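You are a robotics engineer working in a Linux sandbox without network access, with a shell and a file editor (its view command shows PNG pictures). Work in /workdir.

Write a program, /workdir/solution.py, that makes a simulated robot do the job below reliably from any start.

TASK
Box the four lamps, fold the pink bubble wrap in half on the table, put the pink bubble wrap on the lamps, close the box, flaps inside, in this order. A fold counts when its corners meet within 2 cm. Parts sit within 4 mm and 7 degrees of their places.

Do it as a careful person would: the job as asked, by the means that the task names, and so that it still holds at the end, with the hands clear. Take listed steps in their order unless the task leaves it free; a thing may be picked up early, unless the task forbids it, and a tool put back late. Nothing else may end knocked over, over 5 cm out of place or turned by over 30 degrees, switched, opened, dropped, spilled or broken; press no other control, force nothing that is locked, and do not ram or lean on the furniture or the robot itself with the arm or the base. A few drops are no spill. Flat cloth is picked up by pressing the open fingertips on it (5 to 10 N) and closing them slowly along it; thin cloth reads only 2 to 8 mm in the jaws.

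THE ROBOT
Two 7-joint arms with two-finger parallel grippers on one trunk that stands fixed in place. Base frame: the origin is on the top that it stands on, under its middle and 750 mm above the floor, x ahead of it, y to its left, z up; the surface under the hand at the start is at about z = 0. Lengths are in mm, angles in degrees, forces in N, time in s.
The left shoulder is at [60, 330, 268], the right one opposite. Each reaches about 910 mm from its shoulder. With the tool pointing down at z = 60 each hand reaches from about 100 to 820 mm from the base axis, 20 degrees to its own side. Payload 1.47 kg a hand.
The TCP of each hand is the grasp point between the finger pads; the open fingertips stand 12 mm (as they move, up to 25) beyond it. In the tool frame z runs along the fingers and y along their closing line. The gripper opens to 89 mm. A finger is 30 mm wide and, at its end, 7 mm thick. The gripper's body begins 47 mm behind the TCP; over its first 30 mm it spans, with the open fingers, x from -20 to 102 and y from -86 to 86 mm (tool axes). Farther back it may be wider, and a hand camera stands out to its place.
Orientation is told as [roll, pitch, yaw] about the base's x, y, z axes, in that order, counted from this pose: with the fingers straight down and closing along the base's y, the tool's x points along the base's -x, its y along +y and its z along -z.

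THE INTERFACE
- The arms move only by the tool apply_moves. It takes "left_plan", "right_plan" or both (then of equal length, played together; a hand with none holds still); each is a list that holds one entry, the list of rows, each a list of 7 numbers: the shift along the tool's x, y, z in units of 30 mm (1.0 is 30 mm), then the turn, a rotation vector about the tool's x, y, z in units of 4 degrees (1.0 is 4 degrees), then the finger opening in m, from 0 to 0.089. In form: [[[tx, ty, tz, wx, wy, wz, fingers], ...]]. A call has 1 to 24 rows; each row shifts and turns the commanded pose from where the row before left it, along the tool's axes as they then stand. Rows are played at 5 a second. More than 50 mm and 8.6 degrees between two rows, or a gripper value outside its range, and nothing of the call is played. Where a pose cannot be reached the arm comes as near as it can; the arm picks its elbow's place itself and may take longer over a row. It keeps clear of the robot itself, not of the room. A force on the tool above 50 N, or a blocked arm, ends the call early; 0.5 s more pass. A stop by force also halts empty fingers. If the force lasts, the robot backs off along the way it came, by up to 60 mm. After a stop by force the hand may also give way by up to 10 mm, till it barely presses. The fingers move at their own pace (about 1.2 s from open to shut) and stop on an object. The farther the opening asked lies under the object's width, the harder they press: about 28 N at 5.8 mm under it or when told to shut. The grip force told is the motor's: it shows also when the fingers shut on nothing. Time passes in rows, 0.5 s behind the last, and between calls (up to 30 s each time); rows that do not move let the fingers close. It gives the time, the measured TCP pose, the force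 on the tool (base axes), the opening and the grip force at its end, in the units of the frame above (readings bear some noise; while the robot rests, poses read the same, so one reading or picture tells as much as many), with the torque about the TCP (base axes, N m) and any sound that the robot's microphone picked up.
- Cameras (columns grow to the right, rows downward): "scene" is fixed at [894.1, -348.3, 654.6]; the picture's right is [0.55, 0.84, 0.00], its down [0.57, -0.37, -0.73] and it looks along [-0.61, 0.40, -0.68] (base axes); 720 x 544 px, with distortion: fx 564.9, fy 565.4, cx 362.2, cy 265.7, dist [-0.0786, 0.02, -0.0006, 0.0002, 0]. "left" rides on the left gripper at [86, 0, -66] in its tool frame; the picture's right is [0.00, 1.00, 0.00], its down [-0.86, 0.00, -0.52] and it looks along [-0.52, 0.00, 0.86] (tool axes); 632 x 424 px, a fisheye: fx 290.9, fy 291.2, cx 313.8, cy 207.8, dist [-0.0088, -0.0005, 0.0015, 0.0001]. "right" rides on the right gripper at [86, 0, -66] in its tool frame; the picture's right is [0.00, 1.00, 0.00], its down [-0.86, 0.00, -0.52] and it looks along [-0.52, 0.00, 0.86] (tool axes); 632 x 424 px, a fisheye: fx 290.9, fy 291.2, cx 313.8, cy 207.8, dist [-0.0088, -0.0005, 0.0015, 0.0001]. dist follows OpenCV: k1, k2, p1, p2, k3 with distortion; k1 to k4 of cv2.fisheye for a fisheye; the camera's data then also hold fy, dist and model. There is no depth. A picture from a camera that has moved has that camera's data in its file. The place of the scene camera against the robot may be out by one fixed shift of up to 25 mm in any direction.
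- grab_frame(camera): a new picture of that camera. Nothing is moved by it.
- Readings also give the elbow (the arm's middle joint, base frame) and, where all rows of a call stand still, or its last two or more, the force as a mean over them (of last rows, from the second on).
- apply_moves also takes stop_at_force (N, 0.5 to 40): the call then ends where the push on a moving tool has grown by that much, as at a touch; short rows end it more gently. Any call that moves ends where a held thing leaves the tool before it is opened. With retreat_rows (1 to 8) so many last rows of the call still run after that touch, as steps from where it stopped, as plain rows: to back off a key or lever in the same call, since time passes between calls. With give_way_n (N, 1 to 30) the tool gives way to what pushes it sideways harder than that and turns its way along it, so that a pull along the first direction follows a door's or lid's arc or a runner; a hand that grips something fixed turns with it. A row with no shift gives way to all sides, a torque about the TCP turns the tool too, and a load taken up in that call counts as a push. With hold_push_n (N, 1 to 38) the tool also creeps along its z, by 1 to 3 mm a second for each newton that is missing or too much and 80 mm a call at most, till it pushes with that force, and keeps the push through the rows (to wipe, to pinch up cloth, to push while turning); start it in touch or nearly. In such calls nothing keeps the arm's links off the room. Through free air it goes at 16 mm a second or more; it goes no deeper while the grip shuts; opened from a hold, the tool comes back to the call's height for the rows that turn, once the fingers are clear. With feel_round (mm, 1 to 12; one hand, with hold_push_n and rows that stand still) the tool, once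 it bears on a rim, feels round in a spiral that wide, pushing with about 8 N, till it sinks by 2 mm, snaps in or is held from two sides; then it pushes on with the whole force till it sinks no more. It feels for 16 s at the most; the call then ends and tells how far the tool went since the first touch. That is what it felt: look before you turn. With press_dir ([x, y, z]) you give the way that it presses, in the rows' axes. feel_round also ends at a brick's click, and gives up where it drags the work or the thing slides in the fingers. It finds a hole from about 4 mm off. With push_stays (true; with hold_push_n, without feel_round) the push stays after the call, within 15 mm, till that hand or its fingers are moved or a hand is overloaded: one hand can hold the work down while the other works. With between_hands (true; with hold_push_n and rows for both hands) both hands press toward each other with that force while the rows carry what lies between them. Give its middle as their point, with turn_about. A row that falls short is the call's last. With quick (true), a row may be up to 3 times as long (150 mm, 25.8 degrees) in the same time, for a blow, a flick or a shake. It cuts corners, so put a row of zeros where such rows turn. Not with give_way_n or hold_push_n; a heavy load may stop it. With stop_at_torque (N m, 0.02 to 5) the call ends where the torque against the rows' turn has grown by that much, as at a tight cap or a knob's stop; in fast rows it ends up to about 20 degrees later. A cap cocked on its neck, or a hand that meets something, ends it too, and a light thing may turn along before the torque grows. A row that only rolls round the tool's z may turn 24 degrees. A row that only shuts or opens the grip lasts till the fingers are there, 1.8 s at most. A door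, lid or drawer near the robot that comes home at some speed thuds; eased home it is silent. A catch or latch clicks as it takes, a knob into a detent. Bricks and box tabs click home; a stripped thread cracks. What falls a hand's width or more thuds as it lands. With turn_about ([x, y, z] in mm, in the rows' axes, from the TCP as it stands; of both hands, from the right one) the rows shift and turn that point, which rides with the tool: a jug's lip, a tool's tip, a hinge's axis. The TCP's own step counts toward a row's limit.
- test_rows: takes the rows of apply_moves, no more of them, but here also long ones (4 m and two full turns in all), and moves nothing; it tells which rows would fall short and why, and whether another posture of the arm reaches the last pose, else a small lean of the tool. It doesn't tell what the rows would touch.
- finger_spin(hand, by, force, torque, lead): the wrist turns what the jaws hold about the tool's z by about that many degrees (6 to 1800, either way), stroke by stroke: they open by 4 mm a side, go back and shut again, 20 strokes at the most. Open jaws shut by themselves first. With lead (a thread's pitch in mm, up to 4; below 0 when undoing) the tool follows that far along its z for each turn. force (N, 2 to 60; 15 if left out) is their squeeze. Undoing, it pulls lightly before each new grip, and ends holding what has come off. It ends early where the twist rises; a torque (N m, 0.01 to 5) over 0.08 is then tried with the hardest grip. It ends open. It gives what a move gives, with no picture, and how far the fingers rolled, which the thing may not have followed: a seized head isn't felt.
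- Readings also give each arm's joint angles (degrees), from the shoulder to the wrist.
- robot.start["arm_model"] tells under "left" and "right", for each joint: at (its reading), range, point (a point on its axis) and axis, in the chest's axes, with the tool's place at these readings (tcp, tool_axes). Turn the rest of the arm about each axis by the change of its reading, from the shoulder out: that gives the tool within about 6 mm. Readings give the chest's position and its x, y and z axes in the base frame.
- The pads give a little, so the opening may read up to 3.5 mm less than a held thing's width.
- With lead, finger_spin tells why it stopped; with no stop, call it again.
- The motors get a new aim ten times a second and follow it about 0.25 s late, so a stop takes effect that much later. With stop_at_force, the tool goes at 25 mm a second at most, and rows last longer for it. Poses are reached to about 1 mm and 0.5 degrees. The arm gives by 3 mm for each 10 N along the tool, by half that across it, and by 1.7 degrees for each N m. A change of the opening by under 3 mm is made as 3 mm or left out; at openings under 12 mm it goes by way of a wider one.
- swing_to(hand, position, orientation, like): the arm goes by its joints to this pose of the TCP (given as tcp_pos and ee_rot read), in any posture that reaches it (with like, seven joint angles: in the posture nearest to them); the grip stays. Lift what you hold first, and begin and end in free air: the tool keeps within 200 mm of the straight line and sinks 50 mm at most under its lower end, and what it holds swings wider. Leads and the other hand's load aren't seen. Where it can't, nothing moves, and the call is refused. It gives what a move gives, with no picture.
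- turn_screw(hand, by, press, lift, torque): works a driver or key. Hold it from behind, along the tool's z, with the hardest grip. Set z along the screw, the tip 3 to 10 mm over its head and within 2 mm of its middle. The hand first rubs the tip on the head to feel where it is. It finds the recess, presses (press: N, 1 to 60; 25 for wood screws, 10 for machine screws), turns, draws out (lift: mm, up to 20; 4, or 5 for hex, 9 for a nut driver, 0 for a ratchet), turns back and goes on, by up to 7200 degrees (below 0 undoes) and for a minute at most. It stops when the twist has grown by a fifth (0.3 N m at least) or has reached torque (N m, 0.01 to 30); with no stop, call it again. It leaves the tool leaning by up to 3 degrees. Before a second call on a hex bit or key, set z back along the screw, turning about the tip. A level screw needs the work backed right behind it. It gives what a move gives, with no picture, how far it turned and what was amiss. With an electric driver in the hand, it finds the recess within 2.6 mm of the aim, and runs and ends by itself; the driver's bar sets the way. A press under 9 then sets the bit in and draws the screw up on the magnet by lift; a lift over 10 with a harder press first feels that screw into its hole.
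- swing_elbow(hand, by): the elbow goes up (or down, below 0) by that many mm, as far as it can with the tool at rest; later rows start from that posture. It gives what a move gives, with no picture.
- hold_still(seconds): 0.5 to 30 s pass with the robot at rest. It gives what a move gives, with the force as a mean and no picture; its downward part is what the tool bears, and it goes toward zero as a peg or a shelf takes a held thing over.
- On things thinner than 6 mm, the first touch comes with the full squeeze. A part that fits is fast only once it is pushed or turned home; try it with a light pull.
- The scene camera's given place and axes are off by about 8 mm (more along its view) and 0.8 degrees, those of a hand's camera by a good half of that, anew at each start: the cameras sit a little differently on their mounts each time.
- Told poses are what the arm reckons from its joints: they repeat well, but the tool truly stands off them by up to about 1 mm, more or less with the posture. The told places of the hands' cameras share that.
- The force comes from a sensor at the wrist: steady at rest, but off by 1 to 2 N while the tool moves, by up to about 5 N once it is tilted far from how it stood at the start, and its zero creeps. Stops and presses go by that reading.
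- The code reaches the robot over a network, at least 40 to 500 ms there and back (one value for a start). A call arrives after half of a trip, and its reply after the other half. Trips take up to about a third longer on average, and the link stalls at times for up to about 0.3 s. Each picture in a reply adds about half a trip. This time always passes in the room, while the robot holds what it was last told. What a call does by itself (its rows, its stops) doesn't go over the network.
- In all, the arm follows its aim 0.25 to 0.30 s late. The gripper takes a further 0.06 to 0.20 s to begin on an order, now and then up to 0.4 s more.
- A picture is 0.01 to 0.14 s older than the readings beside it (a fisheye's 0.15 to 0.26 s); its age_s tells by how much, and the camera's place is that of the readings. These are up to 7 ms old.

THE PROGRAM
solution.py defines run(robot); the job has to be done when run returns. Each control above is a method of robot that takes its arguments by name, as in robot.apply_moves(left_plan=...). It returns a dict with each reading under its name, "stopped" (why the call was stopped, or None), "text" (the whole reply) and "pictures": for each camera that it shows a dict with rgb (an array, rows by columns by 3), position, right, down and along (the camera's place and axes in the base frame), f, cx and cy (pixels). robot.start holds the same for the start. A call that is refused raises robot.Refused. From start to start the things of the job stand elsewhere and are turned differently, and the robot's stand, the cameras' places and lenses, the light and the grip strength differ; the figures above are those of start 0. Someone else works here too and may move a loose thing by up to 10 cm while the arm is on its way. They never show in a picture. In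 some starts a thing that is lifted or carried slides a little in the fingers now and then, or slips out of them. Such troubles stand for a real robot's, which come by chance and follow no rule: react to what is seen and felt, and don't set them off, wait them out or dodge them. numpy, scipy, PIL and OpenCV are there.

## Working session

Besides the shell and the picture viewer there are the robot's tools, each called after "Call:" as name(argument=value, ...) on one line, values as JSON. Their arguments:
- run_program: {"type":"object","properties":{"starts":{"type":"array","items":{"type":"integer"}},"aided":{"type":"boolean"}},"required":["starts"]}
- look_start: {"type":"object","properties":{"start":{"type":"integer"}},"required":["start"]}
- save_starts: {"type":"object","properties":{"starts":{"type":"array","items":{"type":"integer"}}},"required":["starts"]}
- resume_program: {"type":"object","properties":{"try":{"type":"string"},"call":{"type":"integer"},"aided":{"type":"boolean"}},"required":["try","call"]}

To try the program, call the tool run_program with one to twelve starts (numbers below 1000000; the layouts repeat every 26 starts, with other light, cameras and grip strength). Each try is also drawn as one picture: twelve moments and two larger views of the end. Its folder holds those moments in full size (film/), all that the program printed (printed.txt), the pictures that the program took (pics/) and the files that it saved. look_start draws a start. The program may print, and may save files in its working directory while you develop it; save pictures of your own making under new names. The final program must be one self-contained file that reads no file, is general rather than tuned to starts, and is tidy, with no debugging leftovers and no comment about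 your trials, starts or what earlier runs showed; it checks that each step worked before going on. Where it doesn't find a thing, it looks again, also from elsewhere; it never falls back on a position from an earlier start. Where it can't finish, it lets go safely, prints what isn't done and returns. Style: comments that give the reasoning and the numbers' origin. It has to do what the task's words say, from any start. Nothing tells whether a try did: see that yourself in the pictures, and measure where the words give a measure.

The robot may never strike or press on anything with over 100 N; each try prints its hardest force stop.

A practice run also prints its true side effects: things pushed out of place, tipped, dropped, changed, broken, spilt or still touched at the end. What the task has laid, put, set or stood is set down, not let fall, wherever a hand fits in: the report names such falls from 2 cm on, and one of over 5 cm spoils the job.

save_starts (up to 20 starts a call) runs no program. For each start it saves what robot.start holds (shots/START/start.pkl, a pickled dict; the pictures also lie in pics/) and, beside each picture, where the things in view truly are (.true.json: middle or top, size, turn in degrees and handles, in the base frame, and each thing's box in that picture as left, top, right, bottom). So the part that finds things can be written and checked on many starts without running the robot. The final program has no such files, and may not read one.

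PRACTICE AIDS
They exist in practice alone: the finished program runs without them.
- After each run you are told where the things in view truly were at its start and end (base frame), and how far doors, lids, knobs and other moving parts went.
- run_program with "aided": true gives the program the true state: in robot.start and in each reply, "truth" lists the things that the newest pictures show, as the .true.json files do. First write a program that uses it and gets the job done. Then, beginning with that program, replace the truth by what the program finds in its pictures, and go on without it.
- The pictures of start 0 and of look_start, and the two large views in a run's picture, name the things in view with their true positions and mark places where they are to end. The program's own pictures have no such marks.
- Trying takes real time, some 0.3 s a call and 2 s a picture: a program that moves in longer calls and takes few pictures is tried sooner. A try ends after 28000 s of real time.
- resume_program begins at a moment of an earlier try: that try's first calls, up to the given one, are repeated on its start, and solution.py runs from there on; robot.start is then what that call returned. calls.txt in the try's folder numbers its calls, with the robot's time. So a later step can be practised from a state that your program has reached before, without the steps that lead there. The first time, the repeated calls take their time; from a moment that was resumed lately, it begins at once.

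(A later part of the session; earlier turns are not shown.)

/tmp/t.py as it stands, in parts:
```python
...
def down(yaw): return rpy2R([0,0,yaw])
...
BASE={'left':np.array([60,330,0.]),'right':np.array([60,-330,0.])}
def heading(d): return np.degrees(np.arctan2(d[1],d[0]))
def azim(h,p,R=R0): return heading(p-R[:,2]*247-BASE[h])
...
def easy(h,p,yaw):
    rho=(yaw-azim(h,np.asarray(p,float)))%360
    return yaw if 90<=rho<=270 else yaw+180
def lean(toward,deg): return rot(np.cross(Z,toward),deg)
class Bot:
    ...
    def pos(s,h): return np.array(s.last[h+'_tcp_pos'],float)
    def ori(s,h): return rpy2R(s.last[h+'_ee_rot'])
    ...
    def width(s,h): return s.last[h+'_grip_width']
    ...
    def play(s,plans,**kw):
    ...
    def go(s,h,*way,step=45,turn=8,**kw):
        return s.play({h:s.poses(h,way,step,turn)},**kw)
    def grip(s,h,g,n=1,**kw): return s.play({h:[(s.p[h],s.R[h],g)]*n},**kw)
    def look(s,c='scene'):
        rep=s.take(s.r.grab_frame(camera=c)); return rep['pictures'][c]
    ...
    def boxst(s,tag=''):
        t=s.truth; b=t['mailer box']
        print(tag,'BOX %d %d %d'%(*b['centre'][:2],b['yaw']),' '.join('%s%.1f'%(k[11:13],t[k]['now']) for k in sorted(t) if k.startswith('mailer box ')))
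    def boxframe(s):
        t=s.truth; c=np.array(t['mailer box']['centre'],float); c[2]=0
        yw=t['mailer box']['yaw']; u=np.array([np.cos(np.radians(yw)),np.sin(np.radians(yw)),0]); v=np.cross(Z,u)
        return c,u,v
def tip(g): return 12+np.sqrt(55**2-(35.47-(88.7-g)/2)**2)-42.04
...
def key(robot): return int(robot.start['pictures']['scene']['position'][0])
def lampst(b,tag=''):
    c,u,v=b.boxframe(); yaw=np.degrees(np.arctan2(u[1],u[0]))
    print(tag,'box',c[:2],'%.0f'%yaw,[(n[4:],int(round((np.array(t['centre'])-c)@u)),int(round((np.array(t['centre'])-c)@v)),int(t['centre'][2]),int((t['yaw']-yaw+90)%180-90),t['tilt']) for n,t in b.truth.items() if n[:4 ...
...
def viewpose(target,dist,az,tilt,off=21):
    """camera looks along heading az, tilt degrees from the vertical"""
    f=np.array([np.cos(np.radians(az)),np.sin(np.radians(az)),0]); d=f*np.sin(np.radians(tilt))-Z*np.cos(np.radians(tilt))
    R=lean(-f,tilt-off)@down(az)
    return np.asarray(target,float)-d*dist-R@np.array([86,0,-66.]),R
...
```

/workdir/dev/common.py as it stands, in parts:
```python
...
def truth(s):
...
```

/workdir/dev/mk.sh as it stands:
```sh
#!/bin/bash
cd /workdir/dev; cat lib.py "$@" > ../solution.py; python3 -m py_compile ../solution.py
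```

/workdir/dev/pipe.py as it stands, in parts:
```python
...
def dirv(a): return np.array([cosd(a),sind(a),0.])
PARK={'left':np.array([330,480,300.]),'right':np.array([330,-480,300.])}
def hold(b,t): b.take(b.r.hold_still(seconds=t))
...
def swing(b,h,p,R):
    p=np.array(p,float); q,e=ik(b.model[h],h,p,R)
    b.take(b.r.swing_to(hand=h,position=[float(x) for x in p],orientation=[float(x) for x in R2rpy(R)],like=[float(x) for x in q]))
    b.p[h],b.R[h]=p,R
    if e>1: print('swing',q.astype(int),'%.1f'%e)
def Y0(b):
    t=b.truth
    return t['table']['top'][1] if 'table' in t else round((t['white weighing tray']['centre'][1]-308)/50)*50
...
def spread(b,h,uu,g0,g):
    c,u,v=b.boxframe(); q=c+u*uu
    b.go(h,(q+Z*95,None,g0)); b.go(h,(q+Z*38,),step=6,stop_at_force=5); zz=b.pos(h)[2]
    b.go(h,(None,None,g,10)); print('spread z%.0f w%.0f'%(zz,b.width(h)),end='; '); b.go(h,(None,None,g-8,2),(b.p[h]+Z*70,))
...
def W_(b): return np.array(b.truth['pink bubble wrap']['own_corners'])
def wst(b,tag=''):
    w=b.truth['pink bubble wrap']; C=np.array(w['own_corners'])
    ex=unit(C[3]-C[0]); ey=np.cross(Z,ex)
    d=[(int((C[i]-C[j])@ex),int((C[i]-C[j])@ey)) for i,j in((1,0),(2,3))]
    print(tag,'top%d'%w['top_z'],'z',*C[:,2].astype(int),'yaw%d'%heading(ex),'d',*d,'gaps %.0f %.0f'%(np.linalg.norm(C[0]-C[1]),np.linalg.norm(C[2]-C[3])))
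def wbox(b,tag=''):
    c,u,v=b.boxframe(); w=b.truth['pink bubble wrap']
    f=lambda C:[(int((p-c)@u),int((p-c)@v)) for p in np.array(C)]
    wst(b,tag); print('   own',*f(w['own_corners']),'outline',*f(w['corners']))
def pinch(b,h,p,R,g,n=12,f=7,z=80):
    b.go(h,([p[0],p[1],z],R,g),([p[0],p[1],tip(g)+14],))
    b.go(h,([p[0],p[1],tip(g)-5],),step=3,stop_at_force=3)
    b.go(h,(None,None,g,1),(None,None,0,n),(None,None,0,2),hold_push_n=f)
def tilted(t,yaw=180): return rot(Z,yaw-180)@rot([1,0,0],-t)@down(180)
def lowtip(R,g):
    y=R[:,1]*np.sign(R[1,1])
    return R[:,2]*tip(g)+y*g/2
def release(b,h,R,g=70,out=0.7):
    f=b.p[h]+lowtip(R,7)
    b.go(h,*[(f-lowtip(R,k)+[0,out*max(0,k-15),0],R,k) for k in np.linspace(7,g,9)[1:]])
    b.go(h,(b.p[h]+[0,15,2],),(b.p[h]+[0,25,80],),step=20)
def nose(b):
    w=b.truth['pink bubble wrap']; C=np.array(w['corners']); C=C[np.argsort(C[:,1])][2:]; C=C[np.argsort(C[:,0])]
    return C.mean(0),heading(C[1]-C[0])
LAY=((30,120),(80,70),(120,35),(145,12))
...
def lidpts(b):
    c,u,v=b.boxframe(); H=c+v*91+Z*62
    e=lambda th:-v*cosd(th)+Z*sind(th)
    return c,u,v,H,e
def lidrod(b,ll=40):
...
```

Call:
resume_program(try="runs/039_start12", call=70, aided=true)

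```text
start 12: the program ran to its end; ended at 343 s after 32 calls; force stops 0; side effects: none; picture: runs/040_start12/film.png
truly, at the start (base frame, mm): mailer box middle [466.0, -271.0, 30.0], turned 76.0 degrees; long wrapped lamp middle [325.0, 148.0, 21.0], turned -92.0 degrees; short wrapped lamp middle [341.0, 75.0, 21.0], turned -95.0 degrees; long wrapped lamp middle [318.0, 11.0, 21.0], turned -89.0 degrees; long wrapped lamp middle [225.0, -91.0, 21.0], turned -67.0 degrees; pink bubble wrap middle [540.0, 15.0, 2.0], its own corners [[458.0, 170.0, 2.0], [457.0, -140.0, 3.0], [622.0, -140.0, 2.0], [623.0, 170.0, 2.0]], 100% lying open; table top [350.0, -50.0, 0.0], turned -90.0 degrees; lamps top [466.0, -271.0, 45.0], turned 76.0 degrees; mailer box right flap middle [497.0, -142.0, 76.0], turned to 152.1 degrees (shut 0.0, open 180.0); mailer box lid middle [292.0, -226.0, 60.0], turned to 180.9 degrees (shut 0.0, open 180.0); white weighing tray middle [295.0, 258.0, 13.0], turned -90.0 degrees; mailer box left flap middle [430.0, -403.0, 58.0], turned to 180.1 degrees (shut 0.0, open 180.0); mailer box tuck flap middle [201.0, -204.0, 74.0], turned to 68.0 degrees (shut 90.0, open 0.0); marker pen middle [460.0, 370.0, 9.0], turned -70.0 degrees; green pass sticker middle [350.0, 358.0, 1.0], turned -70.0 degrees; green pass sticker middle [300.0, 355.0, 1.0], turned -80.0 degrees
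truly, at the end (base frame, mm): mailer box middle [400.0, -166.0, 30.0], turned -1.0 degrees; pink bubble wrap middle [405.0, -150.0, 49.0], its own corners [[326.0, -218.0, 45.0], [322.0, -221.0, 49.0], [486.0, -206.0, 49.0], [491.0, -226.0, 42.0]], 50% lying open; table top [350.0, -50.0, 0.0], turned -90.0 degrees; lamps top [400.0, -166.0, 45.0], turned -1.0 degrees; mailer box tuck flap middle [398.0, -252.0, 47.0], turned to 87.4 degrees (shut 90.0, open 0.0); mailer box lid middle [400.0, -164.0, 62.0], turned to 0.3 degrees (shut 0.0, open 180.0); mailer box right flap middle [463.0, -164.0, 59.0], turned to 1.0 degrees (shut 0.0, open 180.0); mailer box left flap middle [337.0, -162.0, 59.0], turned to 1.0 degrees (shut 0.0, open 180.0); blue bin middle [399.0, -632.0, 65.0], turned -96.0 degrees; small bubble wrap sheet middle [407.0, -632.0, 10.0], its own corners [[272.0, -531.0, 10.0], [254.0, -702.0, 10.0], [542.0, -733.0, 10.0], [560.0, -562.0, 10.0]], 100% lying open; large bubble wrap sheet middle [411.0, -634.0, 24.0], its own corners [[285.0, -523.0, 43.0], [255.0, -714.0, 37.0], [549.0, -744.0, 39.0], [559.0, -552.0, 39.0]], 89% lying open; small bubble wrap sheet middle [417.0, -634.0, 15.0], its own corners [[281.0, -535.0, 15.0], [265.0, -706.0, 15.0], [553.0, -734.0, 14.0], [570.0, -562.0, 15.0]], 100% lying open; small bubble wrap sheet middle [399.0, -633.0, 5.0], its own corners [[262.0, -535.0, 5.0], [247.0, -706.0, 6.0], [536.0, -732.0, 5.0], [551.0, -561.0, 5.0]], 100% lying open
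truly, parts that move: mailer box right flap turns from 0 (shut) to 180 (open) degrees: 152.1 at the start, -0 to 152.5 on the way, 1 at the end; mailer box lid turns from 0 (shut) to 180 (open) degrees: 180.9 at the start, 0.3 to 184 on the way, 0.3 at the end; mailer box left flap turns from 0 (shut) to 180 (open) degrees: 180.1 at the start, -0 to 180.7 on the way, 1 at the end; mailer box tuck flap turns from 90 (shut) to 0 (open) degrees: 68 at the start, 9.8 to 87.4 on the way, 87.4 at the end; parcel scale tare button slides from 0 (shut) to 2 (open) mm: -0 at the start, -0 to -0 on the way, -0 at the end
flap [ 0.  -0.1  0.1] BOX 400 -168 0 le180.7 li183.1 ri3.7
 top83 z 44 50 49 43 yaw3 d (-19, 16) (-19, 17) gaps 26 26
flap [0.2 0.  0.1] BOX 400 -167 -1 le3.1 li183.5 ri35.9
FLAPS top74 z 44 48 49 42 yaw-1 d (-5, 0) (-6, 20) gaps 6 23
   own (-72, -56) (-77, -55) (86, -37) (93, -58) outline (93, -58) (86, 80) (-84, 73) (-77, -55)
ready BOX 400 -167 -1 le36.5 li183.5 ri36.0 tu67.9
 top74 z 44 48 49 42 yaw-1 d (-5, 0) (-6, 20) gaps 6 23
  HEARD thud, thud 222.3
held [-0.3  0.4  3.7] BOX 400 -167 -1 le-0.0 li184.0 ri-0.0 tu67.8
 top56 z 44 49 49 43 yaw-2 d (-4, -1) (-5, 17) gaps 7 20
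lid35 BOX 400 -167 -1 le-0.0 li35.3 ri0.0 tu67.9
lid12 [ 0.5 -0.2  0.1] BOX 400 -167 -1 le1.6 li12.3 ri1.6 tu67.9
flat [ 0.3 -0.4  0.1] BOX 400 -167 -1 le1.0 li0.5 ri1.0 tu9.8
bent BOX 400 -167 -1 le1.6 li12.4 ri1.6 tu17.8
  HEARD thud, thud, thud 280.8
in [ 0.2 -0.3 -0.1] BOX 400 -166 -1 le1.0 li0.3 ri1.0 tu87.4
free BOX 400 -166 -1 le1.0 li0.3 ri1.0 tu87.4
later BOX 400 -166 -1 le1.0 li0.3 ri1.0 tu87.4
END top57 z 45 49 49 42 yaw-2 d (-3, -3) (-6, 19) gaps 6 22
   own (-73, -53) (-77, -56) (86, -38) (92, -58) outline (92, -58) (89, 83) (-85, 75) (-77, -56)
```

```bash
cd /workdir/dev; cat > pipe2.py <<'EOF'
import copy
LOG=[]
def snap(b,h,tag):
    b.look(h); LOG.append(dict(tag=tag,cam=h,truth=copy.deepcopy(b.truth),seen=[t['name'] for t in (b.rep['truth']['things'] if isinstance(b.rep['truth'],dict) else b.rep['truth'])],p=b.pos(h) if h!='scene' else None,R=b.ori(h) if h!='scene' else None,g=b.width(h) if h!='scene' else None))
    pickle.dump(LOG,open('log.pkl','wb'))
def up(b,h,z=230):
    if b.p[h][2]<z-1: b.go(h,([*b.p[h][:2],z],))
def park(b,hs=('left','right')):
    for h in hs:
        if np.linalg.norm(b.p[h]-PARK[h])>5: up(b,h); swing(b,h,PARK[h],down(azim(h,PARK[h])+180))
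def view(b,h,tag,target,dist,az,tilt):
    p,R=viewpose(target,dist,az,tilt); up(b,h,min(200,p[2]))
    try: swing(b,h,p,R)
    except b.r.Refused as e: print('refused',tag,str(e)[:60]); return
    hold(b,0.5); snap(b,h,tag)
def calib(b,h):
    w=W_(b).mean(0); a=heading(w-BASE[h]); d=np.linalg.norm((w-BASE[h])[:2]); t=BASE[h]+dirv(a)*min(d,560)
    for k,(dist,az,tilt) in enumerate(((420,180,0),(300,100,20),(260,180,0),(300,260,20))): view(b,h,'cal%d'%k,t,dist,a+az,tilt)
def drag(b,way,g=24,z=71,h='right'):
    c,u,v=b.boxframe(); a0=heading(u); way=[(c,a0)]+[(np.array([*T,0.]),a0 if a is None else a) for T,a in way]
    def pose(cc,a,z): return cc-dirv(a+90)*90+Z*z
    def cost(f):
        r0=(a0+f-azim(h,pose(c,a0,0)))%360
        return max(abs(r0+(a1-a0)-(azim(h,pose(T,a1,0))-azim(h,pose(c,a0,0)))-180) for T,a1 in way)
    f=min((0,180),key=cost)
    up(b,h); swing(b,h,pose(c,a0,230),down(a0+f)); b.grip(h,g); snap(b,h,'wall')
    b.go(h,(pose(c,a0,z),)); b.grip(h,0)
    ws=[]
    for (T0,a),(T1,a1) in zip(way,way[1:]):
        n=int(abs(a1-a)/6)+1
        ws+=[(pose(T0+(T1-T0)*i/n,a+(a1-a)*i/n,z),down(f+a+(a1-a)*i/n)) for i in range(1,n+1)]
    b.go(h,*ws,step=20)
    b.grip(h,24); b.go(h,(b.p[h]+Z*130,None,89))
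def boxview(b,h,tag,az=180):
    c,u,v=b.boxframe(); view(b,h,tag,c+Z*50,300,heading(c-BASE[h])+az,0)
def lamp(b,n,uu,zr=0,tipz=13,dv=0):
    L=b.truth[n]; p=np.array(L['centre'],float); w=L['size'][0]; c,u,v=b.boxframe(); q=c+u*uu+v*dv
    h=min(BASE,key=lambda h:max(np.linalg.norm((p-BASE[h])[:2]),np.linalg.norm(q-BASE[h])))
    park(b,['left' if h=='right' else 'right'])
    up(b,h,200); R=down(easy(h,p,L['yaw']+90)); swing(b,h,[p[0],p[1],200],R)
    b.go(h,([p[0],p[1],135],None,w+14,3),(None,None,None,2)); snap(b,h,'pre'+n)
    b.go(h,([p[0],p[1],tipz+tip(w)],))
    b.go(h,(None,None,w+1,2),(None,None,w-8,3),(None,None,w-8,1)); wd=b.width(h)
    b.go(h,([p[0],p[1],120],None,None,3),(q+Z*120,down(easy(h,q,heading(v)))),(q+Z*(tipz+tip(w)+68),),(None,None,None,2)); snap(b,h,'held'+n)
    b.go(h,(q+Z*(tipz+tip(w)+4+zr),),step=5,stop_at_force=5); zz=b.pos(h)[2]-tipz-tip(w)
    b.grip(h,wd+7)
    b.go(h,(b.p[h]+Z*60,),step=15); print(n[4:],h[0],'z%.0f'%zz,end='; ')
    return h
def lamps(b,dv):
    h=lamp(b,'lamp158',57); h=lamp(b,'lamp170',-57,dv=dv); boxview(b,h,'two')
    c,u,v=b.boxframe(); b.go(h,(c+Z*150,down(easy(h,c,heading(v))))); spread(b,h,0,0,76)
    h=lamp(b,'lamp171',12,dv=-dv); boxview(b,h,'three')
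    c,u,v=b.boxframe(); b.go(h,(c+Z*150,down(easy(h,c,heading(v))))); spread(b,h,-20,10,37)
    h=lamp(b,'lamp134',-20,8); boxview(b,h,'four'); print()
def fold(b,psi=12.2,dy=0,X=590):
    h='left'; p=W_(b).mean(0)+[0,dy,0]; y0=Y0(b)
    up(b,h); swing(b,h,[p[0],p[1],200],down(180+psi)); hold(b,.5); snap(b,h,'prepinch')
    pinch(b,h,p,down(180+psi),60); w=b.width(h)
    b.go(h,(b.p[h]+Z*180,down(180)),step=20)
    R=tilted(45)
    def tcp(y,z): return np.array([X,y0+65+y,z])-R[:,2]*24
    b.go(h,(tcp(-20,170),R),step=15,turn=6)
    b.go(h,*[(tcp(y,z),) for y,z in LAY],step=12)
    release(b,h,R); hold(b,1); wst(b,'TABLE')
    t=np.array([X,y0+130,0]); view(b,h,'foldtop',t,260,180,0); view(b,h,'foldfront',t-[0,40,0],200,90,40)
def regrip(b,zf=9,gg=19):
    h='left'; n,a=nose(b); R=tilted(45,180+a); g=66
    f=np.array([n[0],n[1]-18,zf])
    up(b,h,180); swing(b,h,f-lowtip(R,g)+[0,45,140],R); b.grip(h,g); snap(b,h,'prenose')
    b.go(h,(f-lowtip(R,g)+[0,45,60],R,g),(f-lowtip(R,g)+[0,40,0],),step=20); b.go(h,(f-lowtip(R,g),),step=8)
    b.go(h,*[(f-lowtip(R,k),R,k) for k in np.linspace(g,gg,9)[1:]],(None,None,gg,3)); w=b.width(h)
    p=b.p[h].copy()
    b.go(h,(p+[0,-40,60],),(p+[0,-120,170],),(p+[0,-130,250],),step=15)
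def inbox(b,vend=50,zend=56,gg=19):
    h='left'; c,u,v=b.boxframe(); R=tilted(45,180+heading(u))
    def tcp(y,z): return c+v*y+Z*z-lowtip(R,gg)
    b.go(h,(tcp(-40,240),R),step=20); hold(b,1); snap(b,h,'hang')
    b.go(h,(tcp(-40,205),),(tcp(-35,175),),(tcp(-5,125),),(tcp(25,85),),(tcp(vend,zend),),step=12)
    f=b.p[h]+lowtip(R,gg)
    b.go(h,*[(f-lowtip(R,k),R,k) for k in np.linspace(gg,70,7)[1:]])
    b.go(h,(b.p[h]+v*25+Z*10,),(b.p[h]+v*45+Z*30,),step=10); b.go(h,(b.p[h]+Z*120+v*90,),step=20); wbox(b,'INBOX')
def pin(b,vv=38,z=57):
    h='left'; c,u,v=b.boxframe(); R=tilted(50,180+heading(u)); at=lambda z:c+v*vv+Z*(z+5)-R[:,2]*tip(0)
    b.go(h,(at(150),R,0),(at(100),None,0,3)); b.go(h,(at(z),),step=6); wst(b,'PIN')
def lower(b,thold=10):
    c,u,v,H,e=lidpts(b)
    RR=lean(-v,45)@down(heading(v))
    low=lambda R,g: (R[:,2]*tip(g)+R[:,0]*15*np.sign(-R[2,0]))
    g=80; q=c-v*72-low(RR,g); RL,at=lidrod(b); zt=RL[:,2]
    p=at(188.5)
    b.go('right',(q+Z*130,RR,g),(q+Z*115,None,g,3)); snap(b,'right','flaps')
    b.go('right',(q+Z*68,),step=12); b.go('right',(q+Z*58,),step=3)
    b.go('left',(b.p['left']+Z*50,),(b.p['left']+Z*140+v*100,),step=20); swing(b,'left',p+v*40+Z*170,RL)
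    b.go('left',(p+v*25+Z*60,None,0,4),(p+v*25,None,0,3),(p,None,0,2)); wst(b,'HELD')
    b.go('left',*[(at(t),) for t in np.linspace(188.5,35,22)[1:]],step=25); b.boxst('lid35')
    b.go('right',(b.p['right']+Z*6,),(b.p['right']+Z*8-v*60,),step=15)
    RL,at=lidrod(b)
    b.go('left',*[(at(t),) for t in (28,20,14,12.2)]); snap(b,'right','lid12')
def flap(b,sg,first,t=3):
    h='right'; c,u,v=b.boxframe()
    R=lean(-v,40)@down(heading(v))
    at=lambda uu,vv,z: c+u*sg*uu+v*vv+Z*z-R[:,2]*tip(0)
    if first: up(b,h); swing(b,h,at(150,-125,190),R)
    b.go(h,(at(150,-125,170),R,0),(at(150,-125,22),))
    b.go(h,*[(at(*w),) for w in ((150,-72,22),(148,-72,50),(140,-70,78),(122,-66,98),(100,-60,108),(72,-58,102),(55,-58,85))],step=14)
    b.go(h,(at(50,-58,71),),step=5); hold(b,t)
    b.go(h,(at(55,-58,90),),(at(70,-60,130),),(at(70,-90,170),),step=20)
def tuck(b,t1=30,t2=30):
    c,u,v,H,e=lidpts(b); RR=lean(-v,55)@down(heading(v)); g=80
    lead=RR[:,2]*tip(g)+RR[:,0]*15*np.sign(RR[2,0])
    Q=lambda vv,z: c+v*vv+Z*z-lead
    RL,at=lidrod(b)
    b.go('right',(Q(-135,106),RR))
    b.go('left',(at(4),),step=6)
    b.go('left',(at(-2),),step=2,stop_at_force=2); snap(b,'right','flat'); hold(b,t1)
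    b.go('left',(at(12.2),),step=12); b.boxst('bent')
    R=[(Q(a,z),RR,g) for a,z in ((-110,106),(-104,103),(-102,95),(-99,88),(-94,81),(-89,76),(-84,73),(-84,73),(-84,73),(-84,73),(-105,73),(-125,73),(-125,73))]
    L=[(at(a),RL,0) for a in (12.2,)*7+(10.3,7.7,6.2,3.9,1.7,0)]
    b.play({'right':R,'left':L}); p=b.p['left'].copy(); snap(b,'right','in')
    hold(b,t2)
    b.go('left',(p+Z*28,),step=1.5); b.go('left',(p+Z*90,))
    b.go('right',(Q(-150,200),)); park(b,['left'])
    view(b,'right','shutfront',c+Z*50,280,90,45); view(b,'right','shutside',c+Z*50,280,180,45); b.boxst('later'); wst(b,'END')
def run(robot):
    b=Bot(robot); y0=Y0(b); b.take=lambda rep,f=b.take: f({k:v for k,v in rep.items() if k!='heard' or 'crack' in str(v)})
    view(b,'left','survey',[420,260,0],520,180,0); view(b,'right','survey',[380,-170,0],520,180,0)
    park(b,['left'])
    drag(b,[((430,y0-230),None),((430,y0-230),-90),((500,y0-265),-90)],g=40)
    calib(b,'right'); boxview(b,'right','empty'); boxview(b,'right','empty2',110); park(b,['right']); calib(b,'left'); view(b,'left','lamps',[310,y0+80,0],420,180,0)
    lamps(b,{894:3,1025:-3,796:5,413:-5}.get(key(robot),0)); lampst(b); park(b,['right'])
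    fold(b); park(b,['left'])
    drag(b,[((480,y0-225),-90),((400,y0-120),0)]); boxview(b,'right','atF'); park(b,['right'])
    regrip(b); inbox(b); c,u,v=b.boxframe(); view(b,'right','inbox',c+Z*55-v*20,200,90,40); b.go('right',(b.p['right']-v*60+Z*30,))
    pin(b); flap(b,1,True); flap(b,-1,False); wst(b,'FLAPS')
    lower(b); tuck(b)
EOF
./mk.sh pipe.py pipe2.py
```

```text
(no output)
```

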